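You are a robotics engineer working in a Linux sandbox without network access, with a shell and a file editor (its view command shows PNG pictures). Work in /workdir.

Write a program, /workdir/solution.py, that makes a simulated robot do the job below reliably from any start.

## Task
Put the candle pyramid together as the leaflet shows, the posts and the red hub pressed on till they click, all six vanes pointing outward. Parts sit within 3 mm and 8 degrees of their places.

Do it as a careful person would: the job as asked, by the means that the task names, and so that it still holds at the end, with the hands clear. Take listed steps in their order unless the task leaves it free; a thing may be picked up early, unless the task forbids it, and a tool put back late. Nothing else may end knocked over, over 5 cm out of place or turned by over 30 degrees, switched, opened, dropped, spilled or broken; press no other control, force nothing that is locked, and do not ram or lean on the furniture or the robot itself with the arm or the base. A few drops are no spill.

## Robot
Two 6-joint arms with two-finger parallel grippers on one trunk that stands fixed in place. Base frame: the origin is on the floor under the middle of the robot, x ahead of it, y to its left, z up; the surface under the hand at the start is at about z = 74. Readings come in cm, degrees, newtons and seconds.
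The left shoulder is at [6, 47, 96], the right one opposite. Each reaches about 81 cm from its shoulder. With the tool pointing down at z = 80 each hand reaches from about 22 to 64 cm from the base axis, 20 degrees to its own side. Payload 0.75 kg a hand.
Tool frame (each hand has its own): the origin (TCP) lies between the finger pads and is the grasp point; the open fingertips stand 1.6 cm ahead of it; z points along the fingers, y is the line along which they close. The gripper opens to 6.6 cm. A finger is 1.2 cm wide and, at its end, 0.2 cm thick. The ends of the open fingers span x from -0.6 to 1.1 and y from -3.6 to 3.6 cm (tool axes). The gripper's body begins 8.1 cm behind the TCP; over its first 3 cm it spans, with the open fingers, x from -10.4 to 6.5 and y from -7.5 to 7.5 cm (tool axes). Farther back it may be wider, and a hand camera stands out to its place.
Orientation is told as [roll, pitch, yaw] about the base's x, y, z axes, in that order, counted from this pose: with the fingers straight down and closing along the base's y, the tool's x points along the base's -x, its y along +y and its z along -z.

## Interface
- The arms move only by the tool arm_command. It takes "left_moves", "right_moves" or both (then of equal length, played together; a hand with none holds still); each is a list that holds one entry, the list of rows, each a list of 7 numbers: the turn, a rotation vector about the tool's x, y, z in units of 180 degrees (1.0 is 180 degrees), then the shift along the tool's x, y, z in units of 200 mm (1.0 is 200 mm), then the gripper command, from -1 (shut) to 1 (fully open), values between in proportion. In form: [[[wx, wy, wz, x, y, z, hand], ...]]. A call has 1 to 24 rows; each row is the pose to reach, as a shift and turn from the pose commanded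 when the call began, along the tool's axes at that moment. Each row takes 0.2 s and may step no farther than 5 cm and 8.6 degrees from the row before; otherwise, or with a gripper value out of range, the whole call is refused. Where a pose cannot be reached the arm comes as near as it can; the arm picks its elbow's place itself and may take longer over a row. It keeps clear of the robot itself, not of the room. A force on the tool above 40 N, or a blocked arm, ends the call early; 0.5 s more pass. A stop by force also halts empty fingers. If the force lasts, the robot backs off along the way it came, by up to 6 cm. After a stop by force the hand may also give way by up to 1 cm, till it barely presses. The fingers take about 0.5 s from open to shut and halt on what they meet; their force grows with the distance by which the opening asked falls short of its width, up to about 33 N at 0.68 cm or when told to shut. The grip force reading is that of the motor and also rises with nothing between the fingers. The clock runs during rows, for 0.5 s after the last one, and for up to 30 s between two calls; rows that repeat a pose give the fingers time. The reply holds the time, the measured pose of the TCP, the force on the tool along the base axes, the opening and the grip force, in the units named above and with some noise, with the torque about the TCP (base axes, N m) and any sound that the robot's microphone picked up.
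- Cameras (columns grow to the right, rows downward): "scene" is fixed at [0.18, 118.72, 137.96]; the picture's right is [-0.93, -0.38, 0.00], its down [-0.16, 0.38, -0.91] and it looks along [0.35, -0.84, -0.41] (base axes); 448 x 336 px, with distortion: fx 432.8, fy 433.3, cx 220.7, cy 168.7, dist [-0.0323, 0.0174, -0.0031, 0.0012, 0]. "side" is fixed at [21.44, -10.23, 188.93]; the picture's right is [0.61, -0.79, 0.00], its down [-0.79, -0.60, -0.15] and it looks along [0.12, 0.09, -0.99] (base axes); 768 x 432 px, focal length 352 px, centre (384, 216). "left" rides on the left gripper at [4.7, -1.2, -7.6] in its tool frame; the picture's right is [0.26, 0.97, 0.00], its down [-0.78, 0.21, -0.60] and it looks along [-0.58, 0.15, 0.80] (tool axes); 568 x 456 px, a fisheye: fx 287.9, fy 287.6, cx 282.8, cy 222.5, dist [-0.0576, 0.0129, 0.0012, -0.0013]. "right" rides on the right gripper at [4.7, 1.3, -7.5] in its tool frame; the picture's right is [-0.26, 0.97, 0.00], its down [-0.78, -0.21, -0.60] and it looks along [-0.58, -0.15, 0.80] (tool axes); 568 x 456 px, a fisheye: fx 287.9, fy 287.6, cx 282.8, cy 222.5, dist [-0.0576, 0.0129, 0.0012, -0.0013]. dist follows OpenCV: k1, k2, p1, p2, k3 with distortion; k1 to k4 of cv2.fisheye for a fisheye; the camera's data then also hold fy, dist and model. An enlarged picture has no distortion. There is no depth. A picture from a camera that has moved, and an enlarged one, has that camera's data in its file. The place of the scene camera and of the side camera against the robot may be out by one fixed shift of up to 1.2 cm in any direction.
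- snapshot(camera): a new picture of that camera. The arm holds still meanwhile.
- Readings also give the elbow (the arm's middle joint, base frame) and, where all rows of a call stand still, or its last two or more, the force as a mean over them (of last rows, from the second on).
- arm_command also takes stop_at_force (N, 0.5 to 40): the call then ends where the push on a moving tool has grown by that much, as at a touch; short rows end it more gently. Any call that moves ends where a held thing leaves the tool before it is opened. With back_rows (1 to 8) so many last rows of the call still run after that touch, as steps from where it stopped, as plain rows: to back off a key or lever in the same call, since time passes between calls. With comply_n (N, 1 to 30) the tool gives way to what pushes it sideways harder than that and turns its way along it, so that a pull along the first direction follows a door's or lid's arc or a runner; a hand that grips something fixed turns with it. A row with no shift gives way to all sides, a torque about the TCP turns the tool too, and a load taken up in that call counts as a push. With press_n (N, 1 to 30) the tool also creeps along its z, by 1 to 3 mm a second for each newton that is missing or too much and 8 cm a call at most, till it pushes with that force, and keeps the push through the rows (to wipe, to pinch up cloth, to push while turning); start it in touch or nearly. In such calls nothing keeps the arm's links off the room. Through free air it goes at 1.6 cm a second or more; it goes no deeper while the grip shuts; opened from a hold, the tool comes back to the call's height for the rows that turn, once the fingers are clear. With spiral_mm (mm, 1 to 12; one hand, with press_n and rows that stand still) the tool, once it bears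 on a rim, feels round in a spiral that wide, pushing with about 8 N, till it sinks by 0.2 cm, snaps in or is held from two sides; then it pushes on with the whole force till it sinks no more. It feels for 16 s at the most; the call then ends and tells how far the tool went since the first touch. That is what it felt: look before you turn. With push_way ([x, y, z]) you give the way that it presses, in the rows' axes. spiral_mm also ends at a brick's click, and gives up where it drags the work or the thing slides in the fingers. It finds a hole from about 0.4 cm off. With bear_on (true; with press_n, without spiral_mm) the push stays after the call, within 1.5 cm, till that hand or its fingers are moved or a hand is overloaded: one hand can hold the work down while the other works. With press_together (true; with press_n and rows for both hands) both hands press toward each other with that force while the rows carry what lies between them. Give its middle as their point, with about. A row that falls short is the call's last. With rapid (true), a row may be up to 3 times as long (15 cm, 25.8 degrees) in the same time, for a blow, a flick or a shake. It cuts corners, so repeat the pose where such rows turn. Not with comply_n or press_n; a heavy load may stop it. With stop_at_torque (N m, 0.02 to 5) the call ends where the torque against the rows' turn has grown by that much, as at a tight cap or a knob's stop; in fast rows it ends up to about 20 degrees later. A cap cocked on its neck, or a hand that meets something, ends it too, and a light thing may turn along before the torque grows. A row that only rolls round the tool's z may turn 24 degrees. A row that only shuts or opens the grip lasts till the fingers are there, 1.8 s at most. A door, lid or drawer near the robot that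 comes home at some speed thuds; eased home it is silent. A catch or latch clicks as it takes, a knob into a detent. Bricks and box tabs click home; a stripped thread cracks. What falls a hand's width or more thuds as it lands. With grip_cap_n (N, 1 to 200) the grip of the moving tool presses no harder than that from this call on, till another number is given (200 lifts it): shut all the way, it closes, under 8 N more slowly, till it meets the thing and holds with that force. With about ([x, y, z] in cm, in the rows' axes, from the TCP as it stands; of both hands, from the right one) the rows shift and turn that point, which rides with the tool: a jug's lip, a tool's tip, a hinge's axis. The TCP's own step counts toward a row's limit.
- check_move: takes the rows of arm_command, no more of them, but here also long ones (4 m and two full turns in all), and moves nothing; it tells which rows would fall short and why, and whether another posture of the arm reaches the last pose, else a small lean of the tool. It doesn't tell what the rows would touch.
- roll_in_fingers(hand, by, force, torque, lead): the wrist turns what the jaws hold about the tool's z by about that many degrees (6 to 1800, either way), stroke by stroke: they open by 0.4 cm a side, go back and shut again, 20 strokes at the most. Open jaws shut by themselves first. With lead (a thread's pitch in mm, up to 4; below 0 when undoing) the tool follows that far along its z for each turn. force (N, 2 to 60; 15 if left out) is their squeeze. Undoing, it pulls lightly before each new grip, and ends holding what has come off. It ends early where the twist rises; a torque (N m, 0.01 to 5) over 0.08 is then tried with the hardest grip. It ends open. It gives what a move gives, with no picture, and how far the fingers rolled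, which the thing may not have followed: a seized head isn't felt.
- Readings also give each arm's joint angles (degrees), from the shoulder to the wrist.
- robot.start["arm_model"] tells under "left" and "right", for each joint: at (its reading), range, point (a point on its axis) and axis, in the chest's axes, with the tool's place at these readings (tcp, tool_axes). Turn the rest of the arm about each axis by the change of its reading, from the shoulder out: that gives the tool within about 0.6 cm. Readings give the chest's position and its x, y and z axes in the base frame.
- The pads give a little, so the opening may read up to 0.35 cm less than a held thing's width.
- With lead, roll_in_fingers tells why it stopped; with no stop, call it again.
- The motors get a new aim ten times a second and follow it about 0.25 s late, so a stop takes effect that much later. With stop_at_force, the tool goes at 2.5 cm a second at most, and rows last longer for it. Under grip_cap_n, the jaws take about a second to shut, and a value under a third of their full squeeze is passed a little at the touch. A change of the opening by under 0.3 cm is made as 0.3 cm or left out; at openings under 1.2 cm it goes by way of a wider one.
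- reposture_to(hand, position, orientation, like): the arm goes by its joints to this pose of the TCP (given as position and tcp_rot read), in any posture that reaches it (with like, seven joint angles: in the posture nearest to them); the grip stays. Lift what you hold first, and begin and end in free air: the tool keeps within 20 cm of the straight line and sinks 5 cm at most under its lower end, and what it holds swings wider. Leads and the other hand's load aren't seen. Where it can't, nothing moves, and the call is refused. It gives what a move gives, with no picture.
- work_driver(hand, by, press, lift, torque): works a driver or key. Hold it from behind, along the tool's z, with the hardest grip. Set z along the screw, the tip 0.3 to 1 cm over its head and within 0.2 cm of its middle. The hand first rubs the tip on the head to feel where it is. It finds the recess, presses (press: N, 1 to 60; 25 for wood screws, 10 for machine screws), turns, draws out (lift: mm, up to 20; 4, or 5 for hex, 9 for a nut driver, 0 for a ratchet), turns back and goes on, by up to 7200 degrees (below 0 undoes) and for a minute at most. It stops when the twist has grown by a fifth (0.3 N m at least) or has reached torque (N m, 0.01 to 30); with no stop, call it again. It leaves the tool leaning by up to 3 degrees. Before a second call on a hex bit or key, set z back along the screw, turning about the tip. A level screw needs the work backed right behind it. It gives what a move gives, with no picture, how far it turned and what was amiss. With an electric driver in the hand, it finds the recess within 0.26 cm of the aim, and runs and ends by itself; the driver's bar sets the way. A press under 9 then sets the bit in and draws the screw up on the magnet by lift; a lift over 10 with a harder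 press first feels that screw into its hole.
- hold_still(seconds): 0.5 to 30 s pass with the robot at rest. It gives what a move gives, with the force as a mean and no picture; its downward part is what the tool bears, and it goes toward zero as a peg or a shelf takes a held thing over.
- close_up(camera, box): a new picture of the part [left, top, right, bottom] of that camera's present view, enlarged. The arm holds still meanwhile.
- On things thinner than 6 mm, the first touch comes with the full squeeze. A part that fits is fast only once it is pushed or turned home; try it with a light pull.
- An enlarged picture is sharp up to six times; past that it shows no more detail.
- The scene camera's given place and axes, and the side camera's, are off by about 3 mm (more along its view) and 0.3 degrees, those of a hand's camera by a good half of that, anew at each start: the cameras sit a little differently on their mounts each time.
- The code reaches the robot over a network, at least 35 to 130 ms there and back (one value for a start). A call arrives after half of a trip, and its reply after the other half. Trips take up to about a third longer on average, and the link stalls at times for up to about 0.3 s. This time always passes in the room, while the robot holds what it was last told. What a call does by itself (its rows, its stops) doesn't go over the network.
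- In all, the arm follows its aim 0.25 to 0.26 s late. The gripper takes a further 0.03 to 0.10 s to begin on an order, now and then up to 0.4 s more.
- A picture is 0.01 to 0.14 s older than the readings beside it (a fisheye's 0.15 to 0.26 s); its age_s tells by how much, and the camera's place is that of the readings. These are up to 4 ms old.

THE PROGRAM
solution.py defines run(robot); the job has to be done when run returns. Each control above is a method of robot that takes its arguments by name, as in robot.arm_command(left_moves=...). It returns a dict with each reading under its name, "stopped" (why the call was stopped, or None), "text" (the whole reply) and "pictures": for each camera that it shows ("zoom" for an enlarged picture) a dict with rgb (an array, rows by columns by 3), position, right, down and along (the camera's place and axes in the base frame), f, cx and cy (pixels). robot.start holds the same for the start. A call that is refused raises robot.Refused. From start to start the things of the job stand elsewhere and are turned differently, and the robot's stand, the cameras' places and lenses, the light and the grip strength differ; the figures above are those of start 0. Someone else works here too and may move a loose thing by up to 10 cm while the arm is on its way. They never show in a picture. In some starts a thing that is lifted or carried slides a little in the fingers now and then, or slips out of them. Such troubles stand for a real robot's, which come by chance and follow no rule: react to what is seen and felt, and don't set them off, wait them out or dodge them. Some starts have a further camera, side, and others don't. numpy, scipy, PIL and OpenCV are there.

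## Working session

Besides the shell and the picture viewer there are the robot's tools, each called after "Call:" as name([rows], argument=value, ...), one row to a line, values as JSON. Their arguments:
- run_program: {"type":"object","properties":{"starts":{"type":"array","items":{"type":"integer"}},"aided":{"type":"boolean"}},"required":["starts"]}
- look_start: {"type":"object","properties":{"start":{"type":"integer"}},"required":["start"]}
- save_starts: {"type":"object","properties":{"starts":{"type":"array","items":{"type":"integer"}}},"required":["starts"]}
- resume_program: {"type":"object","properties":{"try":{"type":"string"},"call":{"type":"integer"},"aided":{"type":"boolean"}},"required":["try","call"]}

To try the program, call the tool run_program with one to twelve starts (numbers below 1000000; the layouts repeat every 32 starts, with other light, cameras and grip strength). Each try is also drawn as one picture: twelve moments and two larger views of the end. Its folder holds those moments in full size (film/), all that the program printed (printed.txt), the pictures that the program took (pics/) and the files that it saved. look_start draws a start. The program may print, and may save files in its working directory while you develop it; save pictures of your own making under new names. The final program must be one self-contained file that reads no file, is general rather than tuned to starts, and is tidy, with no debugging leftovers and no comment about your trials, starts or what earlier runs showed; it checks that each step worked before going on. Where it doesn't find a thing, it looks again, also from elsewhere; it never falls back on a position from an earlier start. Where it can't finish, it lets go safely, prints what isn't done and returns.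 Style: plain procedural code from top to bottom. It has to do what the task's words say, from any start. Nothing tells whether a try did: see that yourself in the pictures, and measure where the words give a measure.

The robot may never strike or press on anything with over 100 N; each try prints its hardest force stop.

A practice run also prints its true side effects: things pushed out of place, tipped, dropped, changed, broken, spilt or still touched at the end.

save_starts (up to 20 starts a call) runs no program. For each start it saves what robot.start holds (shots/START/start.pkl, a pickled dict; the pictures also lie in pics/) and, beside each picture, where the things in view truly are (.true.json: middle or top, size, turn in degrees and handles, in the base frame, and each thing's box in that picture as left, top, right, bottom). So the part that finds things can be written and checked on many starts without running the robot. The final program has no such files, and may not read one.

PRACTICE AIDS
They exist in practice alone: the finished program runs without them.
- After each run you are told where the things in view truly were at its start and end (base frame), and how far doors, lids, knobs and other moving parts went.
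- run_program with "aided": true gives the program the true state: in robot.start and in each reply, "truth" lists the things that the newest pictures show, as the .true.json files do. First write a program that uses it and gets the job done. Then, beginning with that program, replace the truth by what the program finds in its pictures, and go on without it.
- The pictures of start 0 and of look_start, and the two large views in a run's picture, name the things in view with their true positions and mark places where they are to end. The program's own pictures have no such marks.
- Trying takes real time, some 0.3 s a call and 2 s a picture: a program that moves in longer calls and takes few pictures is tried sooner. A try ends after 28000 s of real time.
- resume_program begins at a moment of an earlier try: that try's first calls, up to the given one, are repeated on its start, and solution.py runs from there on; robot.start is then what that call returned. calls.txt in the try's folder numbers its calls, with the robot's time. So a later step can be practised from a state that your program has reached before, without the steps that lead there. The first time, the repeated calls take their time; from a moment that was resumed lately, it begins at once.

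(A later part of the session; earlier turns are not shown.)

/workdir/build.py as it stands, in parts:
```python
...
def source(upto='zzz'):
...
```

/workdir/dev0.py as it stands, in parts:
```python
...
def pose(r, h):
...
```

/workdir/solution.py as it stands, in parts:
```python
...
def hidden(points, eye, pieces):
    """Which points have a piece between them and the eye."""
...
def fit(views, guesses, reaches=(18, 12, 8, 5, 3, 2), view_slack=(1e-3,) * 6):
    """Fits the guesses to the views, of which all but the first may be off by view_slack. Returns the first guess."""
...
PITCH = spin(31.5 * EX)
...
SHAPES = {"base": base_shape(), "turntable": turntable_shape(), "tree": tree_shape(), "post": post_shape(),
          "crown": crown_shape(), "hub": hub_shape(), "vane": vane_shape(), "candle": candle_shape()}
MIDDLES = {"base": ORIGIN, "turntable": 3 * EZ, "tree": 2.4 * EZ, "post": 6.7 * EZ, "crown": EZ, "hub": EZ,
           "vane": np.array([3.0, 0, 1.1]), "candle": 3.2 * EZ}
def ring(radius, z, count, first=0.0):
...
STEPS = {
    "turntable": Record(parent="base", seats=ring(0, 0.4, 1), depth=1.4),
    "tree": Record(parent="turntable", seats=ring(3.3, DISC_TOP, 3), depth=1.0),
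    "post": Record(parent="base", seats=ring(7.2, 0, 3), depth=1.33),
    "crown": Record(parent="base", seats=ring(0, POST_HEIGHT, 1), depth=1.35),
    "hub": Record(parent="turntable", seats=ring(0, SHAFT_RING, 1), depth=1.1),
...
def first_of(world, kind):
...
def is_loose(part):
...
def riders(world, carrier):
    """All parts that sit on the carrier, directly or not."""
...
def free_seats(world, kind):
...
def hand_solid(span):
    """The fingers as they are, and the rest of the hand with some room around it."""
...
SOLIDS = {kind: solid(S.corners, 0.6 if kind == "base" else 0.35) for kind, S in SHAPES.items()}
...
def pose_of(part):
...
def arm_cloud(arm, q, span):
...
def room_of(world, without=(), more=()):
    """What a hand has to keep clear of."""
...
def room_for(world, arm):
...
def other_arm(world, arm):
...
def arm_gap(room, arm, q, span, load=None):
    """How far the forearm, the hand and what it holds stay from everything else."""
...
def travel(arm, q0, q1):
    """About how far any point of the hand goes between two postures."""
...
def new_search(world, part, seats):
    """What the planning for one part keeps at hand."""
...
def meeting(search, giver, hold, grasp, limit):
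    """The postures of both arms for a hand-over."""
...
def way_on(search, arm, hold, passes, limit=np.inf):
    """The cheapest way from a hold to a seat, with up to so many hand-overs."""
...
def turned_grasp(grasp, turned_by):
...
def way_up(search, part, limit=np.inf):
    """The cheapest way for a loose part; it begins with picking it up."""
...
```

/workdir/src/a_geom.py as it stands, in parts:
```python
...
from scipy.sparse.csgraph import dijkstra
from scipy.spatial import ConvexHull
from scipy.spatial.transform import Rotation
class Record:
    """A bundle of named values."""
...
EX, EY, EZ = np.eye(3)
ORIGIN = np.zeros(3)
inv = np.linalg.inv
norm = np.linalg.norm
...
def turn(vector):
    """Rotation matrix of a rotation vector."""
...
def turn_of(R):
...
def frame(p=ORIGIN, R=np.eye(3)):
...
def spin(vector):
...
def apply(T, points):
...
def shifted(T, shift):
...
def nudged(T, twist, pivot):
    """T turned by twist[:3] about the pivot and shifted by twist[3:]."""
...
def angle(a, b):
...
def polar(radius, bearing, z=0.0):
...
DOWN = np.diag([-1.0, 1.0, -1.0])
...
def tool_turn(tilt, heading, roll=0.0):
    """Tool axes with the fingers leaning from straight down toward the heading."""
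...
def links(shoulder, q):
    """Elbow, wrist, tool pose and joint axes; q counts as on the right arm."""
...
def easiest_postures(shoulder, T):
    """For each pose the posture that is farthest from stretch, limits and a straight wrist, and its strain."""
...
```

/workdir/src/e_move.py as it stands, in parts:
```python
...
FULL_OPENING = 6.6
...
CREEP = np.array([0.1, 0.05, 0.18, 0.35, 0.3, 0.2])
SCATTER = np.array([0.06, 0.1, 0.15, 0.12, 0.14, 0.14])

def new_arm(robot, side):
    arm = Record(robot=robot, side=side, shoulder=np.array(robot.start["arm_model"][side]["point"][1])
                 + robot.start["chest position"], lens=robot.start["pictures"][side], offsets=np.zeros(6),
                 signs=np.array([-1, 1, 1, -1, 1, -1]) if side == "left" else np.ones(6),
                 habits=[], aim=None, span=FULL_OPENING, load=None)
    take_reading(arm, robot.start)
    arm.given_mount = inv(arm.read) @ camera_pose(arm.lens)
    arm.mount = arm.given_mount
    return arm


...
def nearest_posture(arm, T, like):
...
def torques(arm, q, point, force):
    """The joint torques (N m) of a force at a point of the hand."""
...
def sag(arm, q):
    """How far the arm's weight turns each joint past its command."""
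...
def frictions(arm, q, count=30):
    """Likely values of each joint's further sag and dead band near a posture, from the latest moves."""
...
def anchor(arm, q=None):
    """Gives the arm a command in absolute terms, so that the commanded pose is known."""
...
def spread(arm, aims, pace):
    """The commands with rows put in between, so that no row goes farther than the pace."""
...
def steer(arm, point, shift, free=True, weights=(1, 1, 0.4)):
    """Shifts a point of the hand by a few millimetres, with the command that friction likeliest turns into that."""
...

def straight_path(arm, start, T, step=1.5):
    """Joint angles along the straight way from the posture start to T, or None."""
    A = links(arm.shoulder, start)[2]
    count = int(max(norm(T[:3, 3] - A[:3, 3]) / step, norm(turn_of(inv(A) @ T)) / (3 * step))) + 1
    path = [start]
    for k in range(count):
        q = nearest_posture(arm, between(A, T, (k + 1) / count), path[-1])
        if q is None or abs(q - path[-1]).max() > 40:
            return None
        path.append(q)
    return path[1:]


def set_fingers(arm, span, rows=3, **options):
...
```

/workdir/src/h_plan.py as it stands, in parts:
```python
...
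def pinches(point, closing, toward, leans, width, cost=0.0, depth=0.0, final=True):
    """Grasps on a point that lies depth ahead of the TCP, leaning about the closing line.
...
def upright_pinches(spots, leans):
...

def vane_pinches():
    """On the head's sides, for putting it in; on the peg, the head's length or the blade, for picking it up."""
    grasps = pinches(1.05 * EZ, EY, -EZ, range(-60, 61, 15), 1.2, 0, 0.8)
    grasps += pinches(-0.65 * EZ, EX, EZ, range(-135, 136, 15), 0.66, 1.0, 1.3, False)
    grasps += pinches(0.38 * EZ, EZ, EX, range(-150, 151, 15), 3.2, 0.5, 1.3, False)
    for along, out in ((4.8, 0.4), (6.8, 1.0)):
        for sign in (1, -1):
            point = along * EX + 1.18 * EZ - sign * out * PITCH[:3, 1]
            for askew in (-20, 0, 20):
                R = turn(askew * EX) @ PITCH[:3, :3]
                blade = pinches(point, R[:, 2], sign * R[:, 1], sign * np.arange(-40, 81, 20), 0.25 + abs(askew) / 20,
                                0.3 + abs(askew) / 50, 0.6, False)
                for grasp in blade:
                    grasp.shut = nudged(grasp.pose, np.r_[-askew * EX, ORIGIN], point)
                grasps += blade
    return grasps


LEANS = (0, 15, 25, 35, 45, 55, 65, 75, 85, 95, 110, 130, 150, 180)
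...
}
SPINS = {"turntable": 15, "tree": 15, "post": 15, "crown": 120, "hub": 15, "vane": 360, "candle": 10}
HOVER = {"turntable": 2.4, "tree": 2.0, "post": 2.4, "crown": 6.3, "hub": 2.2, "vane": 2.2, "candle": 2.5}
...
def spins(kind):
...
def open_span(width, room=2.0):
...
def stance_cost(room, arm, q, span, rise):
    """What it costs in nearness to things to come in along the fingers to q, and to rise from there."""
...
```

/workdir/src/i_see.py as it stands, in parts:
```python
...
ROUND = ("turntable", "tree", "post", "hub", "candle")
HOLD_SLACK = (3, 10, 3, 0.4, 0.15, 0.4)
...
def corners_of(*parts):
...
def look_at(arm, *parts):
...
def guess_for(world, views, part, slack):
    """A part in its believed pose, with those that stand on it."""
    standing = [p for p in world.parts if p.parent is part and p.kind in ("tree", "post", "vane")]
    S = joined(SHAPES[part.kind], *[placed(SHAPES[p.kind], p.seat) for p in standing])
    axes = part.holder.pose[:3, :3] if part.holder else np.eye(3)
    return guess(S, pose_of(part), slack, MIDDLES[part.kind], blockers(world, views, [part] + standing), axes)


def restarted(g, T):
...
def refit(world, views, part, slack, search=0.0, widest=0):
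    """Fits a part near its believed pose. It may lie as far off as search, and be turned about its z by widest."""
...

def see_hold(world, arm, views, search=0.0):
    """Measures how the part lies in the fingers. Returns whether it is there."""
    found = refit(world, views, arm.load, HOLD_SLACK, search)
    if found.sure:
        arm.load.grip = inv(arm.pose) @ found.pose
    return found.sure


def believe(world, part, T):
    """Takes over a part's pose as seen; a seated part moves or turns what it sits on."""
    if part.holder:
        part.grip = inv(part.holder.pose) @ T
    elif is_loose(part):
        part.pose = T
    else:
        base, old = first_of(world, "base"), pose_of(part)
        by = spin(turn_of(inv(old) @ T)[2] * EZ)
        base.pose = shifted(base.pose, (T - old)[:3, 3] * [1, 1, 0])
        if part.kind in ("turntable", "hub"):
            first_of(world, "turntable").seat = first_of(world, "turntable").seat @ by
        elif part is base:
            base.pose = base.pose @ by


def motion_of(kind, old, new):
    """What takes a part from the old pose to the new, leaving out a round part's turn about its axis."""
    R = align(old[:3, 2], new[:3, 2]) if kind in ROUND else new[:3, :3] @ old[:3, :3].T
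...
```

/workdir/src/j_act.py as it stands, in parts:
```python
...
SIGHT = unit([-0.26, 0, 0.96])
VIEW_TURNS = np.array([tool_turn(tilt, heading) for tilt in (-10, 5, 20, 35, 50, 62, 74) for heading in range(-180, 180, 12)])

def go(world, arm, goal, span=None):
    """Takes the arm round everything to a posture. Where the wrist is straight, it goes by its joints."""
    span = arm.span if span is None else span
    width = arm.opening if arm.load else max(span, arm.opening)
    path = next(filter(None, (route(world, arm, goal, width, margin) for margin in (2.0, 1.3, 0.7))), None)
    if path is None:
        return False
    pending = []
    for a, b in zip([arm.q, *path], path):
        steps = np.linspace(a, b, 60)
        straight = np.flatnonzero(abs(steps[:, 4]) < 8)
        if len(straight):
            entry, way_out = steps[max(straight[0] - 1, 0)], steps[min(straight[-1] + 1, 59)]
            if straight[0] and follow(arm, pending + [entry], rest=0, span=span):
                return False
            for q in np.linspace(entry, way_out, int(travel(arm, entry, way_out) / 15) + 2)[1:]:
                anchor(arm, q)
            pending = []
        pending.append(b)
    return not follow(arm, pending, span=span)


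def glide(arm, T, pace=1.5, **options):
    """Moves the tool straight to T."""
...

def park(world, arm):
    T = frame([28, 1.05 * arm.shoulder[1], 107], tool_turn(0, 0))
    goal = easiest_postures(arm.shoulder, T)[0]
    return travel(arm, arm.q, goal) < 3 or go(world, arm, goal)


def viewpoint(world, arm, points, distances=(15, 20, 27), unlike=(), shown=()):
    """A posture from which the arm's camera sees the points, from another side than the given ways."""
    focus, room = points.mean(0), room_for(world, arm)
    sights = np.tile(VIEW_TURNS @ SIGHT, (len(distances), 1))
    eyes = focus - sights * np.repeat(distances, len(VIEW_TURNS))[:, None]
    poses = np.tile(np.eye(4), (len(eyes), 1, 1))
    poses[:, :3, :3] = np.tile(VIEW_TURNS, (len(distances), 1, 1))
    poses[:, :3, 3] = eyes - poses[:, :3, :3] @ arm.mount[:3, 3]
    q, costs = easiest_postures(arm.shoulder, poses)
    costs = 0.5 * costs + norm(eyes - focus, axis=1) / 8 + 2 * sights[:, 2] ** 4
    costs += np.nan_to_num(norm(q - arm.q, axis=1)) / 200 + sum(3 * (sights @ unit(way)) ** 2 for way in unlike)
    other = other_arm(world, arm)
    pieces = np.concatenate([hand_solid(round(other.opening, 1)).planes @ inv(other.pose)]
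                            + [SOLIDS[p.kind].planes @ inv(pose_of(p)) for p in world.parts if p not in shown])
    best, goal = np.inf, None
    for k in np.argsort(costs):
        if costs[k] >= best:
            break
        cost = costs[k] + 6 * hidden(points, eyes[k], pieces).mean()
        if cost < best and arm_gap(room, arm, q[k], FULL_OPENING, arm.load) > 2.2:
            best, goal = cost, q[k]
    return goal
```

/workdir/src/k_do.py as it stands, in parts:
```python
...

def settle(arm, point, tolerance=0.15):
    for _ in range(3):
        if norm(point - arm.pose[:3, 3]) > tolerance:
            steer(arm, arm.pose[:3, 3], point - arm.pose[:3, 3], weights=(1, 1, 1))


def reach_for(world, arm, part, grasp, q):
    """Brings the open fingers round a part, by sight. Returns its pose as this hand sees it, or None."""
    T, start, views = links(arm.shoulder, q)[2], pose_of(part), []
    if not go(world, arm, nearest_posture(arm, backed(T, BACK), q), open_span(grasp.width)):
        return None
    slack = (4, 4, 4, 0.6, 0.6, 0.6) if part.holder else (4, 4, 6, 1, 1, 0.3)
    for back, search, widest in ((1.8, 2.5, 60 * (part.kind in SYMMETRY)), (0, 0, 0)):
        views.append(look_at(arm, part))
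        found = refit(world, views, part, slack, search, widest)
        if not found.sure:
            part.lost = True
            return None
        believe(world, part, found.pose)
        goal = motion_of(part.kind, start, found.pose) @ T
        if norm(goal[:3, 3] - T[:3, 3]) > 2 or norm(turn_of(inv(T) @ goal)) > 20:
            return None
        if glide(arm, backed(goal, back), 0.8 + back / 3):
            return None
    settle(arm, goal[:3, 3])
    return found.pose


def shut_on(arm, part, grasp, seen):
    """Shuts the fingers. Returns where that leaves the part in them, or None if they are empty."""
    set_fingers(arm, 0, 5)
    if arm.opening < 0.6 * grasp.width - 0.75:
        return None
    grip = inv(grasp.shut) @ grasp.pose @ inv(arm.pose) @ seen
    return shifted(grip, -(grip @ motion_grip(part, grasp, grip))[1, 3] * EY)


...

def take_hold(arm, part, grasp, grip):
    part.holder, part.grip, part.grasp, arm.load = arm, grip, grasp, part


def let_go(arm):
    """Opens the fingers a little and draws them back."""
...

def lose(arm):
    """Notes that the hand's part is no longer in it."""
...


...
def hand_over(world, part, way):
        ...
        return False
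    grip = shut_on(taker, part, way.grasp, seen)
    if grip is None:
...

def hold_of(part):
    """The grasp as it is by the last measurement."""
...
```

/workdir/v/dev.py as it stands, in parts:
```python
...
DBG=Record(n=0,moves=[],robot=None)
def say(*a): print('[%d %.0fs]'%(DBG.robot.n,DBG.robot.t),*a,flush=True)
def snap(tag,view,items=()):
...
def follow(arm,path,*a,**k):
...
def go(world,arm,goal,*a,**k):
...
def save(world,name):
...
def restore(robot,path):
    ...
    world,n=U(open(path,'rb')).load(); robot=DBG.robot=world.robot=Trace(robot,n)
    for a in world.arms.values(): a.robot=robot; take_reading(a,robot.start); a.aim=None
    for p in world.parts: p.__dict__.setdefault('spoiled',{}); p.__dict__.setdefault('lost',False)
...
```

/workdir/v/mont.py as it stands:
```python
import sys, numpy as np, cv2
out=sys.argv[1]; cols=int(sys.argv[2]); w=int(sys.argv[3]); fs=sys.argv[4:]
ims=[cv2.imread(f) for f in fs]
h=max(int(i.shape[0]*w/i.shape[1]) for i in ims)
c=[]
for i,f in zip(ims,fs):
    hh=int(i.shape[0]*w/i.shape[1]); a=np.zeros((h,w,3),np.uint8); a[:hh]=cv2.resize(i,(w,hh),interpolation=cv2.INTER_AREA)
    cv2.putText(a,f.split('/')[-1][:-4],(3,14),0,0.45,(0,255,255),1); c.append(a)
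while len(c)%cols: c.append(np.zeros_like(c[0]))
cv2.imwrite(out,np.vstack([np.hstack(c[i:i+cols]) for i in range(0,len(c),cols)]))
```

```bash
cd /workdir && python3 - <<'EOF'
s=open('src/i_see.py').read()
s=s.replace('''[p for p in world.parts if p.parent is part and p.kind in ("tree", "post", "vane")]''','''[p for p in world.parts if p.parent is part and p.kind != "hub"]''')
s=s.replace('''    elif is_loose(part):
        part.pose = T
    else:
        base, old = first_of(world, "base"), pose_of(part)
        by = spin(turn_of(inv(old) @ T)[2] * EZ)
        base.pose = shifted(base.pose, (T - old)[:3, 3] * [1, 1, 0])
        if part.kind in ("turntable", "hub"):
            first_of(world, "turntable").seat = first_of(world, "turntable").seat @ by
        elif part is base:
            base.pose = base.pose @ by
''','''    elif is_loose(part):
        part.pose = T
    else:
        base, old = first_of(world, "base"), pose_of(part)
        base.pose = shifted(base.pose, (T - old)[:3, 3] * [1, 1, 0])
        turn_in_mind(world, part, turn_of(inv(old) @ T)[2])


def turn_in_mind(world, part, by):
    if part.kind == "base":
        part.pose = part.pose @ spin(by * EZ)
    else:
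        first_of(world, "turntable").seat = first_of(world, "turntable").seat @ spin(by * EZ)
''')
old=s[s.index('def see_hold'):s.index('def believe')]
new='''def see_hold(world, arm, views):
    """Measures how the part lies in the fingers, where it may have swung round. Returns whether it was seen."""
    best = refit(world, views, arm.load, HOLD_SLACK, 0.8)
    if best.score < 0.4:
        for swung in (15, -15, 30, -30, 45, -45, 60, -60, 75, -75, 90, -90):
            start = nudged(best.expected, np.r_[swung * arm.pose[:3, 1], ORIGIN], apply(arm.pose, 0.5 * EZ))
            found = fit(views, [restarted(best, start)])
            if found.score > max(best.score + 0.1, 0.4) and found.count > 40:
                best, found.sure = found, True
    if best.sure:
        arm.load.grip = inv(arm.pose) @ best.pose
    return best.sure


'''
s=s.replace(old,new)
open('src/i_see.py','w').write(s)

s=open('src/j_act.py').read()
s=s.replace('''    if path is None:
        return False
''','''    if path is None:
        other = other_arm(world, arm)
        return not other.load and not is_parked(other) and goal is not arm.rest and park(world, other) and go(world, arm, goal, span)
''')
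old=s[s.index('def park'):s.index('def viewpoint')]
new='''def is_parked(arm):
    return travel(arm, arm.q, arm.rest) < 3


def park(world, arm):
    return is_parked(arm) or go(world, arm, arm.rest)


def make_way(world, arm, q):
    """Parks the other arm if it is idle and near to the posture q of this one."""
    other = other_arm(world, arm)
    apart = cKDTree(arm_cloud(other, other.q, 0)[::8]).query(arm_cloud(arm, q, 0)[::8])[0].min()
    if apart < 10 and not other.load:
        park(world, other)


'''
s=s.replace(old,new)
old=s[s.index('def viewpoint'):]
new='''def viewpoint(world, arm, points, dip, distances=(17, 21, 27), shown=()):
    """A posture from which the arm's camera sees the points, looking down by about dip."""
    focus, room = points.mean(0), room_for(world, arm)
    sights = np.tile(VIEW_TURNS @ SIGHT, (len(distances), 1))
    eyes = focus - sights * np.repeat(distances, len(VIEW_TURNS))[:, None]
    poses = np.tile(np.eye(4), (len(eyes), 1, 1))
    poses[:, :3, :3] = np.tile(VIEW_TURNS, (len(distances), 1, 1))
    poses[:, :3, 3] = eyes - poses[:, :3, :3] @ arm.mount[:3, 3]
    q, costs = easiest_postures(arm.shoulder, poses)
    costs = 0.5 * costs + norm(eyes - focus, axis=1) / 8 + ((np.degrees(np.arcsin(-sights[:, 2])) - dip) / 14) ** 2
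    costs += np.nan_to_num(norm(q - arm.q, axis=1)) / 200
    other = other_arm(world, arm)
    pieces = np.concatenate([hand_solid(round(other.opening, 1)).planes @ inv(other.pose)]
                            + [SOLIDS[p.kind].planes @ inv(pose_of(p)) for p in world.parts if p not in shown])
    ahead = Record(table=room.table, cloud=apply(shifted(other.pose, -4 * EZ), hand_solid(3).cloud).astype(np.float32))
    best, goal = np.inf, None
    for k in np.argsort(costs):
        if costs[k] >= best:
            break
        cost = costs[k] + 6 * hidden(points, eyes[k], pieces).mean()
        if cost < best and min(arm_gap(r, arm, q[k], FULL_OPENING, arm.load) for r in (room, ahead)) > 2.4:
            best, goal = cost, q[k]
    return goal


def watch(world, arm, points, dip, distances=(17, 21, 27), shown=()):
    """Takes an arm to where its camera sees the points."""
    goal = viewpoint(world, arm, points, dip, distances, shown)
    return goal is not None and go(world, arm, goal, None if arm.load else FULL_OPENING)
'''
s=s.replace(old,new)
s=s.replace("VIEW_TURNS = np.array([tool_turn(tilt, heading) for tilt in (-10, 5, 20, 35, 50, 62, 74) for heading in range(-180, 180, 12)])",
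"""VIEW_TURNS = np.array([tool_turn(tilt, heading, roll) for heading in range(-180, 180, 12)
                       for roll, tilts in ((0, (-10, 5, 20, 35, 50, 62)), (180, (20, 35, 50, 65, 80))) for tilt in tilts])""")
open('src/j_act.py','w').write(s)

s=open('src/a_geom.py').read()
s=s.replace("import ConvexHull","import ConvexHull, cKDTree"); open('src/a_geom.py','w').write(s)
s=open('src/e_move.py').read()
s=s.replace("""    arm.mount = arm.given_mount
    return arm""","""    arm.mount = arm.given_mount
    arm.rest = easiest_postures(arm.shoulder, frame([28, 1.05 * arm.shoulder[1], 107], DOWN))[0]
    return arm""")
s=s.replace('''def straight_path(''','''def push_down(arm, point, forces):
    """Pushes straight down at a point of the hand, harder and harder, till a click is heard. Returns whether it was."""
    start, clicked = arm.q, False
    extra, band = (values.mean(0) for values in frictions(arm, start))
    at_ease = start - arm.offsets - sag(arm, start) - extra
    if arm.aim is None:
        anchor(arm)
    for force in forces:
        load = torques(arm, start, point, -force * EZ)
        given = np.clip((arm.q - start) * np.sign(load), 0, PLAY)
        aim = at_ease + COMPLIANCE * load + (band + given) * np.tanh(load / 0.3)
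        stop = send(arm, spread(arm, [aim], 0.5) + [aim] * 2)
        clicked = "heard:" in arm.reply["text"]
        if stop or clicked or norm(arm.pose[:3, 3] - links(arm.shoulder, start)[2][:3, 3]) > 3:
            break
    follow(arm, [start], 0.6, free=False)
    return clicked


def straight_path(''')
s=s.replace('''SCATTER = np.array''','''COMPLIANCE = np.array([1.33, 0.216, 0.252, 5.5, 1.54, 5.5])
PLAY = np.array([0.4, 0.6, 0.6, 3.0, 4.0, 3.0])
SCATTER = np.array''')
open('src/e_move.py','w').write(s)

s=open('src/h_plan.py').read()
old=s[s.index('def vane_pinches'):s.index('LEANS =')]
new='''def askew(grasps, point, angles):
    """The grasps, and the same turned about the part's x; the fingers set the part right as they shut."""
    return grasps + [Record(**{**vars(g), "pose": nudged(g.pose, np.r_[a * EX, ORIGIN], point), "cost": g.cost + 0.4,
                               "width": g.width + 0.6}) for g in grasps for a in angles]


def vane_pinches():
    """On the head's sides, for putting it in; on the peg, the head's length or the blade, for picking it up."""
    grasps = pinches(1.05 * EZ, EY, -EZ, range(-60, 61, 15), 1.2, 0, 0.8)
    grasps += pinches(-0.65 * EZ, EX, EZ, range(-135, 136, 15), 0.66, 1.0, 1.3, False)
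    grasps += askew(pinches(0.38 * EZ, EZ, EX, [*range(30, 151, 15), *range(-150, -29, 15)], 3.2, 0.5, 1.3, False),
                    0.38 * EZ, (-11, 11))
    for along, out in ((4.8, 0.4), (6.8, 1.0)):
        for sign in (1, -1):
            point = along * EX + 1.18 * EZ - sign * out * PITCH[:3, 1]
            grasps += askew(pinches(point, PITCH[:3, 2], sign * PITCH[:3, 1], sign * np.arange(-40, 81, 20), 0.25, 0.3, 0.6,
                                    False), point, (-20, 20))
    return grasps


'''
s=s.replace(old,new)
s=s.replace('''SPINS = {''','''HANDLES = {"turntable": upright_pinches([(13.5, 0.5, 0, 0), (10, 0.5, 0.2, 0)], LEANS[:9]),
           "hub": upright_pinches([(3.95, 1.3, 0, 1.1)], LEANS[:9]),
           "base": upright_pinches([(1.05, 2.1, 0, 1.2)], LEANS[:7])}
SPINS = {"base": 15, ''')
open('src/h_plan.py','w').write(s)

s=open('src/k_do.py').read()
old=s[s.index('def shut_on'):s.index('def take_hold')]
new='''def shut_on(arm, grasp, seen):
    """Shuts the fingers. Returns where that leaves the part in them, or None if they are empty."""
    set_fingers(arm, 0, 5)
    if arm.opening < max(0.6 * grasp.width - 0.75, EMPTY):
        return None
    grip = inv(grasp.shut) @ grasp.pose @ inv(arm.pose) @ seen
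    return shifted(grip, -(grip @ grasp.shut)[1, 3] * EY)


'''
s=s.replace(old,new).replace("shut_on(arm, part, grasp, seen)","shut_on(arm, grasp, seen)").replace("shut_on(taker, part, way.grasp, seen)","shut_on(taker, way.grasp, seen)")
s=s.replace("def settle(","EMPTY = 0.04\n\n\ndef settle(")
s=s.replace('''    T, start, views = links(arm.shoulder, q)[2], pose_of(part), []
''','''    T, start, views = links(arm.shoulder, q)[2], pose_of(part), []
    make_way(world, arm, q)
''')
s=s.replace('''    settle(arm, goal[:3, 3])
    return found.pose''','''    settle(arm, goal[:3, 3])
    return motion_of(part.kind, start, found.pose) @ start, found.pose''')
s=s.replace('''Returns its pose as this hand sees it, or None."""''','''

    Returns None, or its pose as this hand sees it: without and with a round part's turn about its axis."""''').replace("by sight. \n","by sight.\n")
s=s.replace('''    grip = inv(grasp.shut) @ grasp.pose @ inv(arm.pose) @ seen
    return shifted(grip, -(grip @ grasp.shut)[1, 3] * EY)''','''    plain, grip = inv(grasp.shut) @ grasp.pose @ inv(arm.pose) @ np.array(seen)
    return shifted(grip, -(plain @ grasp.shut)[1, 3] * EY)''')
old=s[s.index('def lose'):s.index('def hold_of')]
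new='''def still_held(world, arm):
    """Checks by the opening and by sight that the hand has its part, and how."""
    part = arm.load
    seen = see_hold(world, arm, [look_at(arm, part)])
    if arm.opening < (EMPTY if part.grasp.width < 1 else 0.3) and not (seen and part.kind == "vane"):
        part.pose, part.holder, part.lost, arm.load = pose_of(part), None, True, None
    return arm.load is part


def pick(world, part, way):
    arm, grasp = way.arm, way.grasp
    seen = reach_for(world, arm, part, grasp, way.stance.q)
    if seen is None:
        return False
    grip = shut_on(arm, grasp, seen)
    if grip is None:
        part.lost = True
        let_go(arm)
        return False
    take_hold(arm, part, grasp, grip)
    glide(arm, shifted(arm.pose, 3.5 * EZ), 1.0, free=False)
    return True


def hand_over(world, part, way):
    giver, taker = part.holder, other_arm(world, part.holder)
    make_way(world, giver, way.meeting.giving)
    if not go(world, giver, way.meeting.giving):
        return False
    seen = reach_for(world, taker, part, way.grasp, way.meeting.taking)
    if seen is None:
        return False
    grip = shut_on(taker, way.grasp, seen)
    if grip is None:
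        let_go(taker)
        return False
    giver.load = None
    take_hold(taker, part, way.grasp, grip)
    let_go(giver)
    return True


'''
s=s.replace(old,new)
open('src/k_do.py','w').write(s)
EOF
cat > src/l_place.py <<'EOF'


# ---------------------------------------------------------- putting a part in

CLICKING = ("post", "hub")


def see_seat(world, part, seat, arms, widest=0, loaded=False):
    """Sees a part and its seat together. Returns both poses as the first arm has them, or None."""
    carrier = first_of(world, STEPS[part.kind].parent)
    mark = first_of(world, "base") if part.kind == "hub" else carrier
    points = np.vstack([corners_of(mark), apply(pose_of(part), [ORIGIN, MIDDLES[part.kind] * 1.5])])
    views = [look(arm, points, 20) for arm in arms]
    slack = (3, 3, 6, 1, 1, 1) if loaded else (0.8, 0.8, 6, 0.5, 0.5, 0.4)
    found = refit(world, views[-1:], mark, slack, 2.0, widest if mark.kind != "base" else 0)
    if not found.sure:
        mark.lost = not loaded
        return None
    if not loaded:
        believe(world, mark, found.pose)
    below = restarted(guess_for(world, views, mark, slack), found.pose)
    above = guess_for(world, views, part, HOLD_SLACK if part.holder else (4, 4, 4, 0.3, 0.3, 0.4))
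    if not part.holder:
        above = restarted(above, found.pose @ inv(pose_of(mark)) @ above.pose)
    fit(views, [below, above], view_slack=(1, 1, 1, 0.3, 0.3, 0.3))
    if above.score < 0.2:
        return None
    if part.holder:
        part.grip = inv(part.holder.pose) @ above.pose
    goal = below.pose @ inv(pose_of(mark)) @ pose_of(carrier) @ seat
    return above.pose, motion_of(part.kind, above.pose, goal) @ above.pose


def tip_of(kind):
    """The point of a part that enters first."""
    return -STEPS[kind].depth * EZ * (kind not in ("crown", "hub", "candle"))


def step_to(part, goal, height, free=True):
    """Steers the part's tip to a height over its place. Returns what is then amiss."""
    tip = tip_of(part.kind)
    aim = apply(goal, tip + height * EZ)
    steer(part.holder, apply(pose_of(part), tip), aim - apply(pose_of(part), tip), free)
    return apply(pose_of(part), tip) - aim


def lower_in(part, goal):
    """Brings the tip close over its hole, and then half a centimetre into it."""
    depth = STEPS[part.kind].depth
    for height in (depth + 0.5, depth + 0.25):
        miss = step_to(part, goal, height)
    for _ in range(4):
        if norm(miss[:2]) > (0.05 if part.kind == "vane" else 0.08) or miss[2] > 0.2:
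            miss = step_to(part, goal, depth + 0.15)
    for height in (depth - 0.15, depth - 0.55):
        step_to(part, goal, height, False)


def hover(part, goal, height):
    return glide(part.holder, goal @ frame(height * EZ) @ inv(part.grip), 0.7, free=height > 1)


def enter(world, part, way, arms):
    """Tries till the part's tip is seen to be in its hole. Returns the seat's pose, or None."""
    kind, depth = part.kind, STEPS[part.kind].depth
    for attempt in range(6):
        if len(arms) == 1 and (kind == "vane" or attempt >= 2):
            helper, spot = other_arm(world, part.holder), pose_of(first_of(world, STEPS[kind].parent)) @ way.seat
            points = apply(spot, [polar(0.9, a, z) for a in (0, 120, 240) for z in (depth + 0.1, depth + 0.8)]) + tip_of(kind)
            if watch(world, helper, points, 12 if kind == "hub" else 28, shown=[part]):
                arms.append(helper)
        for height in [HOVER[kind]] * (attempt == 0) + [None]:
            seen = see_seat(world, part, way.seat, arms, 180 if height else 10)
            if seen is None or height and hover(part, seen[1], height):
                return None
        if kind == "crown":
            for height in np.arange((inv(seen[1]) @ seen[0])[2, 3] - 0.5, 2.3, -0.5):
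                step_to(part, seen[1], height)
            seen = see_seat(world, part, way.seat, arms) or seen
        goal = seen[1]
        lower_in(part, goal)
        seen = see_seat(world, part, way.seat, arms, loaded=True)
        if seen and apply(inv(seen[1]) @ seen[0], tip_of(kind))[2] - tip_of(kind)[2] < depth - 0.2:
            return goal
        if part.holder.opening < EMPTY or hover(part, goal, depth + 1.1):
            return None
    return None


def place(world, part, way):
    """Puts the held part in, presses it home, lets go and checks how it sits."""
    arm, kind = part.holder, part.kind
    make_way(world, arm, way.stance.q)
    above = (nearest_posture(arm, shifted(way.stance.pose, (HOVER[kind] + more) * EZ), way.stance.q) for more in (1.3, 0))
    if not go(world, arm, next(q for q in above if q is not None)):
        return False
    arms = [arm]
    goal = enter(world, part, way, arms)
    if goal is None:
        if arm.pose[2, 3] < way.stance.pose[2, 3] + HOVER[kind]:
            glide(arm, shifted(arm.pose, HOVER[kind] * EZ), 0.7, free=False)
        return False
    for height in (0.3, 0.0, -0.25):
        step_to(part, goal, height, False)
    clicked = kind in CLICKING and push_down(arm, goal[:3, 3], (6, 11, 16, 21, 26, 31))
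    carrier = first_of(world, STEPS[kind].parent)
    part.seat = frame(way.seat[:3, 3], way.seat[:3, :3] @ turn(turn_of(inv(pose_of(carrier) @ way.seat) @ goal)[2] * EZ))
    part.parent, part.holder, arm.load = carrier, None, None
    let_go(arm)
    return sits_well(world, part, arms, clicked)


def sits_well(world, part, arms, clicked):
    """Looks at a part that was put in. One that is not home counts as loose again."""
    seen = see_seat(world, part, part.seat, arms, 10)
    if seen:
        off = inv(seen[1]) @ seen[0]
        high = 0.12 if part.kind in CLICKING and not clicked else 0.3
        if norm(off[:2, 3]) < 0.4 and off[2, 3] < high and angle(off[:3, 2], EZ) < 7:
            return True
    part.pose, part.parent, part.lost = seen[0] if seen else pose_of(part), None, not seen
    return False


# ------------------------------------------------- turning the rotor or the base

def arc(part, T, by):
    """The tool's poses as it turns a part about its upright axis."""
    return [nudged(T, np.r_[a * EZ, ORIGIN], pose_of(part)[:3, 3]) for a in np.linspace(0, by, int(abs(by) / 4) + 2)[1:]]


def arc_path(arm, part, q, by):
    path = [q]
    for T in arc(part, links(arm.shoulder, q)[2], by):
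        path.append(nearest_posture(arm, T, path[-1]))
        if path[-1] is None or abs(path[-1] - path[-2]).max() > 20 or abs(path[-1][4]) < 10:
            return None
    return path[1:]


def way_round(world, part, by):
    """The hand and the grasp with which to turn a part."""
    rotor = part if part.kind == "base" else first_of(world, "turntable")
    room, still = room_of(world), room_of(world, [rotor] + riders(world, rotor))
    spots = [s @ t for s in (ring(8.8, 0, 3, 60) if part.kind == "base" else [np.eye(4)]) for t in spins(part.kind)]
    grasps = [turned_grasp(g, spot) for g in HANDLES[part.kind] for spot in spots]
    starts = pose_of(part) @ np.array([g.pose for g in grasps])
    ends = nudged(np.eye(4), np.r_[by * EZ, ORIGIN], pose_of(part)[:3, 3]) @ starts
    best = Record(cost=np.inf)
    for arm in [arm for arm in world.arms.values() if not arm.load]:
        q, costs = easiest_postures(arm.shoulder, starts)
        costs = costs + easiest_postures(arm.shoulder, ends)[1] + [g.source.cost for g in grasps]
        for k in np.argsort(costs):
            if costs[k] >= best.cost:
                break
            span, path = open_span(grasps[k].width), arc_path(arm, part, q[k], by)
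            if path and all(arm_gap(still, arm, step, span) > 0.8 for step in path[::2]):
                cost = costs[k] + stance_cost(room, arm, q[k], span, 0) + stance_cost(still, arm, path[-1], span, 0)
                if cost < best.cost:
                    best = Record(cost=cost, arm=arm, grasp=grasps[k], q=q[k], by=by)
    return best


def swing(world, part, by):
    """Turns the base, the turntable or the hub by that much, or by as much of it as one stroke allows."""
    ways = [way_round(world, part, stroke) for stroke in {by, *np.clip(by, [-70, -45, -25], [70, 45, 25])}]
    way = min(ways, key=lambda w: w.cost - abs(getattr(w, "by", 0)) / 12)
    if np.isinf(way.cost):
        return False
    arm = way.arm
    if reach_for(world, arm, part, way.grasp, way.q) is None:
        return False
    set_fingers(arm, 0, 5)
    path = arc_path(arm, part, arm.q, way.by)
    turned_round = arm.opening > EMPTY and path is not None and not follow(arm, path, 1.5, free=False)
    if turned_round:
        turn_in_mind(world, part, way.by)
    let_go(arm)
    found = refit(world, [look_at(arm, part)], part, (1, 1, 8, 0.6, 0.6, 0.4), 2.0, 60)
    if found.sure:
        believe(world, part, found.pose)
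    return turned_round
EOF
cat > src/m_job.py <<'EOF'


# ------------------------------------------------------------------ the job

def seats_to_fill(world, kind):
    """The free seats; of the posts' seats the farthest, since a post is in the way of those behind it."""
    seats, base = free_seats(world, kind), first_of(world, "base")
    return [max(seats, key=lambda seat: (base.pose @ seat)[0, 3])] if kind == "post" else seats


def next_way(world, kind, limit=np.inf):
    """The part to go on with, and what to do with it."""
    best = Record(cost=np.inf, last_cost=np.inf)
    held = [arm.load for arm in world.arms.values() if arm.load]
    for part in held or [p for p in world.parts if p.kind == kind and is_loose(p) and not p.lost]:
        search, allowed = new_search(world, part, seats_to_fill(world, kind)), min(best.cost - 0.3, limit)
        way = way_on(search, part.holder, hold_of(part), 2, allowed) if held else way_up(search, part, allowed)
        if way.cost < allowed:
            best, way.part = way, part
    return best


def better_turn(world, kind, way):
    """By how much to turn the rotor to make the way easier; 0 if it is easy enough as it is."""
    carrier, best, limit = first_of(world, STEPS[kind].parent), 0, way.cost - 1.5
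    if kind in ("tree", "vane") and way.last_cost > 1.2:
        for by in (30, -30, 60, -60, 90, -90, 120, -120, 150, -150, 180):
            turn_in_mind(world, carrier, by)
            cost = next_way(world, kind, limit - abs(by) / 60).cost + abs(by) / 60
            turn_in_mind(world, carrier, -by)
            if cost < limit:
                best, limit = by, cost
    return best


def fit_part(world, kind):
    """Works till one more part of the kind sits in its place. Returns whether it does."""
    missing = len(free_seats(world, kind))
    for _ in range(14):
        for arm in world.arms.values():
            if arm.load:
                still_held(world, arm)
        way = next_way(world, kind)
        by = better_turn(world, kind, way)
        if by:
            swing(world, first_of(world, STEPS[kind].parent), by)
        elif way.cost < np.inf:
            {"pick": pick, "pass": hand_over, "place": place}[way.act](world, way.part, way)
        else:
            return False
        if len(free_seats(world, kind)) < missing:
            return True
    return False
EOF
cat >> v/dev.py <<'EOF'
def logged(name,fmt):
    f=globals()[name]
    def g(*a,**k):
        t=_tm.time(); r=f(*a,**k); say(name,fmt(r,*a),'(%.0fs)'%(_tm.time()-t)); return r
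    globals()[name]=g
def _w(w): return 'cost %.1f last %.1f %s'%(w.cost,w.last_cost,w.act)+(' %s tilt %d w%.1f at %s'%(w.arm.side,angle(w.stance.pose[:3,2],-EZ),w.grasp.width,w.part.pose[:2,3].round()) if w.act=='pick' else ' tilt %d'%angle(w.stance.pose[:3,2],-EZ) if w.act=='place' else '')
for _n in ('pick','hand_over','place'): logged(_n,lambda r,W,p,w:'%s %s %s open %s'%(p.kind,r,_w(w),[a.opening for a in W.arms.values()]))
logged('swing',lambda r,W,p,by:'%s %d %s'%(p.kind,by,r))
logged('push_down',lambda r,arm,*a:'%s %s'%(r,arm.force))
_see_seat=see_seat
def see_seat(world,part,seat,arms,widest=0,loaded=False):
    global look
    vs=[]; lk=look
    def look(*a,**k): vs.append(lk(*a,**k)); return vs[-1]
    global refit
    rf=refit; refit=_refit
    try: r=_see_seat(world,part,seat,arms,widest,loaded)
    finally: look=lk; refit=rf
    c=first_of(world,STEPS[part.kind].parent)
    for v in vs: snap('seat',v,[(SHAPES[part.kind],r[0]),(SHAPES[c.kind],r[1]@inv(seat) if part.kind not in ROUND else pose_of(c))] if r else [])
    if r: E=inv(r[1])@r[0]; say('  d%d seat'%DBG.n,part.kind,'L' if loaded else '',(100*r[1][:3,:3]@(apply(E,tip_of(part.kind))-tip_of(part.kind))).round(),turn_of(E).round(1))
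    else: say('  d%d seat NOT SEEN'%DBG.n,part.kind)
    return r
_send=send
def send(arm,aims,*a,**k):
    r=_send(arm,aims,*a,**k)
    import inspect
    if inspect.stack()[1].function=='push_down': say('    push',arm.pose[:3,3],arm.reply.get(arm.side+'_mean force'),arm.opening)
    return r
EOF
sed -i "s/    for a in world.arms.values(): a.robot=robot; take_reading(a,robot.start); a.aim=None/    for a in world.arms.values(): a.robot=robot; take_reading(a,robot.start); a.aim=None; a.rest=easiest_postures(a.shoulder, frame([28, 1.05 * a.shoulder[1], 107], DOWN))[0]/" v/dev.py
cat > v/run13.py <<'EOF'
def run(robot):
    W=restore(robot,'/workdir/runs/022_start0/c4.pkl')
    for kind in ('hub','vane','candle'):
        while free_seats(W,kind):
            if not fit_part(W,kind): say('FAILED',kind); break
            save(W,'%s%d'%(kind,len(free_seats(W,kind))))
    for a in W.arms.values(): park(W,a)
EOF
python3 build.py v/dev.py v/run13.py; ./py v/t3.py 1 | grep vane; python3 -c "import ast;ast.parse(open('/workdir/solution.py').read())"; python3 -m pyflakes solution.py 2>/dev/null | head
```

```text
1913 lines
{'turntable': 43, 'tree': 84, 'post': 155, 'crown': 112, 'hub': 10, 'vane': 314, 'candle': 84}
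   vane [32.  2.] 4.8 left pick tilt 48 w0.2 pass(0.3 w1.2 z97) place tilt 14 cost 0.9 0.9s
   vane [ 52. -19.] 1.0 right pick tilt 15 w1.2 place tilt 14 cost 0.9 0.0s
   vane [ 65. -19.] 5.0 right pick tilt 45 w0.2 pass(0.4 w1.2 z92) place tilt 29 cost 1.1 0.2s
   vane [ 40. -38.] 2.5 right pick tilt 44 w1.2 place tilt 29 cost 1.0 0.1s
   vane [ 73. -32.] 10.2 right pick tilt 45 w3.8 pass(0.2 w0.2 z90) pass(0.2 w1.2 z91) place tilt 14 cost 0.9 0.8s
   vane [ 44. -24.] 3.3 right pick tilt 35 w1.2 place tilt 14 cost 1.6 1.1s
```

Call:
resume_program(try="022_start0", call=233)

```text
start 0: the program ran to its end; ended at 884 s after 281 calls; force stops 0; side effects: pyramid vane3 is still touched; picture: runs/026_start0/film.png
truly, at the start (base frame, cm): pyramid base middle [46.3, 4.2, 75.9], turned -7.0 degrees; turntable middle [55.0, 23.2, 84.2], turned -90.0 degrees; fir tree middle [29.5, 32.2, 77.4], turned 118.0 degrees; candle middle [33.5, -26.3, 77.7], turned -90.0 degrees; fir tree middle [40.9, 40.5, 77.4], turned -98.0 degrees; candle middle [33.5, -31.8, 77.7], turned -90.0 degrees; fir tree middle [40.3, 27.7, 77.4], turned 133.0 degrees; candle middle [33.5, -37.3, 77.7], turned -90.0 degrees; three-armed crown middle [55.0, 39.9, 75.3], turned -38.0 degrees; vane middle [49.1, -29.4, 75.4], turned -108.0 degrees; vane middle [44.6, -16.3, 75.1], turned 153.0 degrees; vane middle [49.0, -40.6, 75.1], turned -92.0 degrees; vane middle [37.3, -45.5, 75.1], turned -57.0 degrees; vane middle [65.6, -26.7, 75.1], turned -35.0 degrees; vane middle [69.6, -38.9, 75.1], turned -92.0 degrees; post middle [36.0, 41.7, 82.4], turned -90.0 degrees
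truly, at the end (base frame, cm): pyramid base middle [46.3, 4.2, 75.9], turned -7.0 degrees; turntable middle [46.3, 4.2, 85.2], turned -104.0 degrees; fir tree middle [44.0, 6.5, 80.8], turned 33.0 degrees; candle middle [33.5, -26.3, 77.7], turned -90.0 degrees; fir tree middle [48.7, 47.5, 75.2], turned -32.0 degrees; candle middle [33.5, -31.8, 77.7], turned -90.0 degrees; fir tree middle [45.6, 1.0, 80.8], turned 51.0 degrees; candle middle [33.5, -37.3, 77.7], turned -90.0 degrees; three-armed crown middle [45.3, 2.7, 91.2], turned -127.0 degrees; vane middle [49.1, -29.4, 75.4], turned -108.0 degrees; vane middle [44.6, -16.3, 75.1], turned 153.0 degrees; vane middle [49.0, -40.6, 75.1], turned -92.0 degrees; vane middle [24.0, 49.1, 106.9], turned 180.0 degrees; vane middle [65.6, -26.7, 75.1], turned -35.0 degrees; vane middle [69.6, -38.9, 75.1], turned -92.0 degrees; post middle [42.0, -1.5, 83.3], turned -69.0 degrees
0.2 -0.4  0.1] shift [0.06 0.03 0.23] 0.1s
[446 752s]   d57 seat NOT SEEN vane
[446 752s] place vane False cost 0.0 last 0.0 place tilt 14 open [1.08, 6.54] (16s)
[447 752s]   d58 fit vane l 0.82 n122 turn [ 0.2 -0.   0.1] shift [-0.06 -0.04 -0.06] 0.1s
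[452 763s]   d60 seat NOT SEEN vane
[452 763s] place vane False cost 0.0 last 0.0 place tilt 14 open [1.08, 6.54] (16s)
[453 763s]   d61 fit vane l 0.81 n120 turn [-0.2 -0.2  0.1] shift [ 0.05 -0.07  0.01] 0.1s
[458 775s]   d63 seat NOT SEEN vane
[458 775s] place vane False cost 0.0 last 0.0 place tilt 14 open [1.08, 6.54] (16s)
[459 775s]   d64 fit vane l 0.82 n128 turn [0.2 0.4 0.1] shift [-0.03  0.15 -0.15] 0.0s
[464 786s]   d66 seat NOT SEEN vane
[464 786s] place vane False cost 0.0 last 0.0 place tilt 14 open [1.08, 6.54] (15s)
[465 786s]   d67 fit vane l 0.82 n123 turn [-0.2 -0.2  0. ] shift [ 0.09 -0.09  0.21] 0.1s
[470 797s]   d69 seat NOT SEEN vane
[470 797s] place vane False cost 0.0 last 0.0 place tilt 14 open [1.08, 6.54] (14s)
[471 797s]   d70 fit vane l 0.82 n125 turn [0.2 0.3 0. ] shift [-0.1   0.03 -0.1 ] 0.1s
[476 808s]   d72 seat NOT SEEN vane
[476 808s] place vane False cost 0.0 last 0.0 place tilt 14 open [1.08, 6.54] (15s)
[477 808s]   d73 fit vane l 0.79 n124 turn [-0.  -0.2 -0.1] shift [ 0.11 -0.08  0.04] 0.1s
[482 820s]   d75 seat NOT SEEN vane
[482 820s] place vane False cost 0.0 last 0.0 place tilt 14 open [1.08, 6.54] (18s)
[483 820s]   d76 fit vane l 0.79 n121 turn [-0.  -0.2  0.1] shift [-0.12  0.01 -0.08] 0.1s
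[488 831s]   d78 seat NOT SEEN vane
[488 831s] place vane False cost 0.0 last 0.0 place tilt 14 open [1.08, 6.54] (16s)
[489 831s]   d79 fit vane l 0.81 n118 turn [-0.1 -0.   0.1] shift [0.12 0.05 0.06] 0.0s
[494 842s]   d81 seat NOT SEEN vane
[494 842s] place vane False cost 0.0 last 0.0 place tilt 14 open [1.08, 6.54] (15s)
[495 842s]   d82 fit vane l 0.83 n123 turn [ 0.2  0.1 -0.1] shift [-0.15  0.02 -0.09] 0.1s
[500 853s]   d84 seat NOT SEEN vane
[500 853s] place vane False cost 0.0 last 0.0 place tilt 14 open [1.08, 6.54] (16s)
[501 853s]   d85 fit vane l 0.80 n122 turn [-0.1 -0.1  0.1] shift [ 0.11 -0.04  0.1 ] 0.1s
[506 864s]   d87 seat NOT SEEN vane
[506 864s] place vane False cost 0.0 last 0.0 place tilt 14 open [1.08, 6.54] (14s)
[507 864s]   d88 fit vane l 0.83 n118 turn [-0.2 -0.1 -0.2] shift [-0.12 -0.03 -0.01] 0.1s
[512 876s]   d90 seat NOT SEEN vane
[512 876s] place vane False cost 0.0 last 0.0 place tilt 14 open [1.08, 6.54] (17s)
[512 876s] FAILED candle
```

```bash
cd /workdir && head -52 runs/026_start0/printed.txt | cut -c1-200; python3 v/mont.py v/a.png 4 400 runs/026_start0/d0{04,05,06,07,08,56,57,58}*.jpg
```

```text
[236 350s]   d1 fit hub r 0.79 n269 turn [0.2 0.3 2.4] shift [-0.07 -0.03 -0.07] 0.1s
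[238 352s]   d2 fit hub r 0.80 n415 turn [-0.1  0.  -0. ] shift [-0.   -0.01  0.  ] 0.1s
[242 359s] pick hub True cost 1.4 last 0.4 pick right tilt 45 w2.2 at [ 29. -15.] open [3.47, 2.05] (21s)
[243 359s]   d3 fit hub r 0.81 n155 turn [-0.1 -0.4 -0.1] shift [0.03 0.03 0.02] 0.0s
[248 373s]   d4 seat hub  [ 16.  -9. 320.] [ 0.6  0.1 -0. ]
[250 375s]   d5 seat hub  [-13.   4. 188.] [ 0.3 -0.1  0. ]
[256 381s]   d6 seat hub L [12.  3. 89.] [-1.3  0.8  0. ]
[260 387s]     push [46.59  3.61 97.94] [-0.71, -0.86, 10.08] 2.05
[261 389s]     push [46.56  3.25 97.96] [2.07, 3.51, 16.8] 2.05
   [262] arm_command STOP=None ['heard: pop']
[262 391s]     push [46.46  2.93 97.88] [1.22, 2.88, 24.39] 2.05
   [263] arm_command STOP=None ['heard: snap']
[263 394s] push_down True [-1.1 -0.4  1.1] (19s)
   [265] arm_command STOP=None ['heard: thud']
[266 398s]   d7 seat NOT SEEN hub
[266 398s] place hub False cost 0.4 last 0.4 place tilt 44 open [3.47, 3.44] (69s)
[266 398s] FAILED hub
[271 408s]   d8 fit vane r 0.72 n223 turn [-3.  -2.9  0.6] shift [ 0.05  0.06 -0.09] 0.1s
[273 410s]   d9 fit vane r 0.68 n426 turn [-0.2 -0.2 -0.2] shift [ 0.05  0.02 -0.07] 0.0s
[276 416s] pick vane True cost 4.9 last 0.8 pick right tilt 48 w0.2 at [ 35. -43.] open [3.47, 0.09] (22s)
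[277 416s]   d10 fit vane r 0.65 n159 turn [-0.3 -0.3 -0.7] shift [-0.03 -0.09 -0.01] 0.0s
[285 433s]   d11 fit vane l 0.68 n145 turn [0.1 0.5 2.2] shift [-0.13 -0.17 -0.11] 0.1s
[287 435s]   d12 fit vane l 0.63 n279 turn [ 0.1 -0.1  0.3] shift [-0.03 -0.07  0.  ] 0.0s
[294 447s] hand_over vane True cost 3.7 last 0.8 pass open [1.08, 1.67] (48s)
[295 447s]   d13 fit vane l 0.68 n123 turn [-0.5  0.4 -1.1] shift [-0.03  0.03 -0.04] 0.1s
[302 463s]   d15 seat NOT SEEN vane
[302 463s] place vane False cost 1.1 last 1.1 place tilt 14 open [1.08, 6.6] (25s)
[303 463s]   d16 fit vane l 0.82 n120 turn [-0.2  0.2 -0.4] shift [-0.09  0.06 -0.04] 0.1s
[308 474s]   d18 seat NOT SEEN vane
[308 474s] place vane False cost 1.1 last 1.1 place tilt 13 open [1.08, 6.6] (16s)
[309 474s]   d19 fit vane l 0.83 n118 turn [-0.1  0.1 -0.1] shift [ 0.05 -0.05  0.16] 0.1s
[314 484s]   d21 seat NOT SEEN vane
[314 484s] place vane False cost 1.3 last 1.3 place tilt 13 open [1.08, 6.6] (16s)
[315 484s]   d22 fit vane l 0.81 n123 turn [ 0.1  0.1 -0. ] shift [0.04 0.13 0.01] 0.0s
[321 503s]   d23 fit vane r 0.79 n164 turn [-0.6  0.  -0.4] shift [-0.14  0.04 -0.37] 0.1s
[323 505s]   d24 fit vane r 0.75 n341 turn [-0.4 -0.1  0.7] shift [ 0.02  0.08 -0.01] 0.0s
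[327 513s] hand_over vane True cost 7.4 last 0.8 pass open [2.48, 0.09] (37s)
[328 513s]   d25 fit vane r 0.65 n28 turn [-0.9  1.1  0.7] shift [-0.06 -0.   -0.07] 0.0s
[337 536s]   d26 fit vane l 0.68 n148 turn [ 0.7 -2.7  0.3] shift [-0.   -0.13 -0.17] 0.0s
[339 537s]   d27 fit vane l 0.48 n289 turn [1.3 0.9 0.6] shift [-0.05  0.02 -0.09] 0.0s
[343 546s] hand_over vane True cost 3.9 last 0.8 pass open [1.08, 1.67] (42s)
[344 546s]   d28 fit vane l 0.68 n104 turn [-0.5  0.4 -0.5] shift [-0.   -0.09  0.1 ] 0.1s
[352 565s]   d30 seat NOT SEEN vane
[352 565s] place vane False cost 1.3 last 1.3 place tilt 14 open [1.08, 6.6] (28s)
[353 565s]   d31 fit vane l 0.84 n118 turn [-0.6 -0.  -0.4] shift [-0.23 -0.05 -0.02] 0.1s
[358 579s]   d32 fit vane r 0.83 n160 turn [-0.2  0.3 -0.3] shift [0.04 0.18 0.04] 0.0s
[360 580s]   d33 fit vane r 0.81 n295 turn [-0.1  0.5  0.5] shift [ 0.01  0.04 -0.06] 0.0s
[364 588s] hand_over vane True cost 7.3 last 0.8 pass open [2.48, 0.09] (29s)
[365 588s]   d34 fit vane r 0.75 n28 turn [-0.1  0.6  1. ] shift [0.   0.01 0.02] 0.0s
[373 606s]   d35 fit vane l 0.69 n142 turn [ 0.7 -1.7  0.3] shift [ 0.15 -0.08  0.12] 0.1s
[375 608s]   d36 fit vane l 0.71 n282 turn [-0.1 -0.1  0.2] shift [-0.09 -0.31  0.09] 0.0s
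[380 618s] hand_over vane True cost 3.9 last 0.8 pass open [1.08, 1.67] (44s)
```

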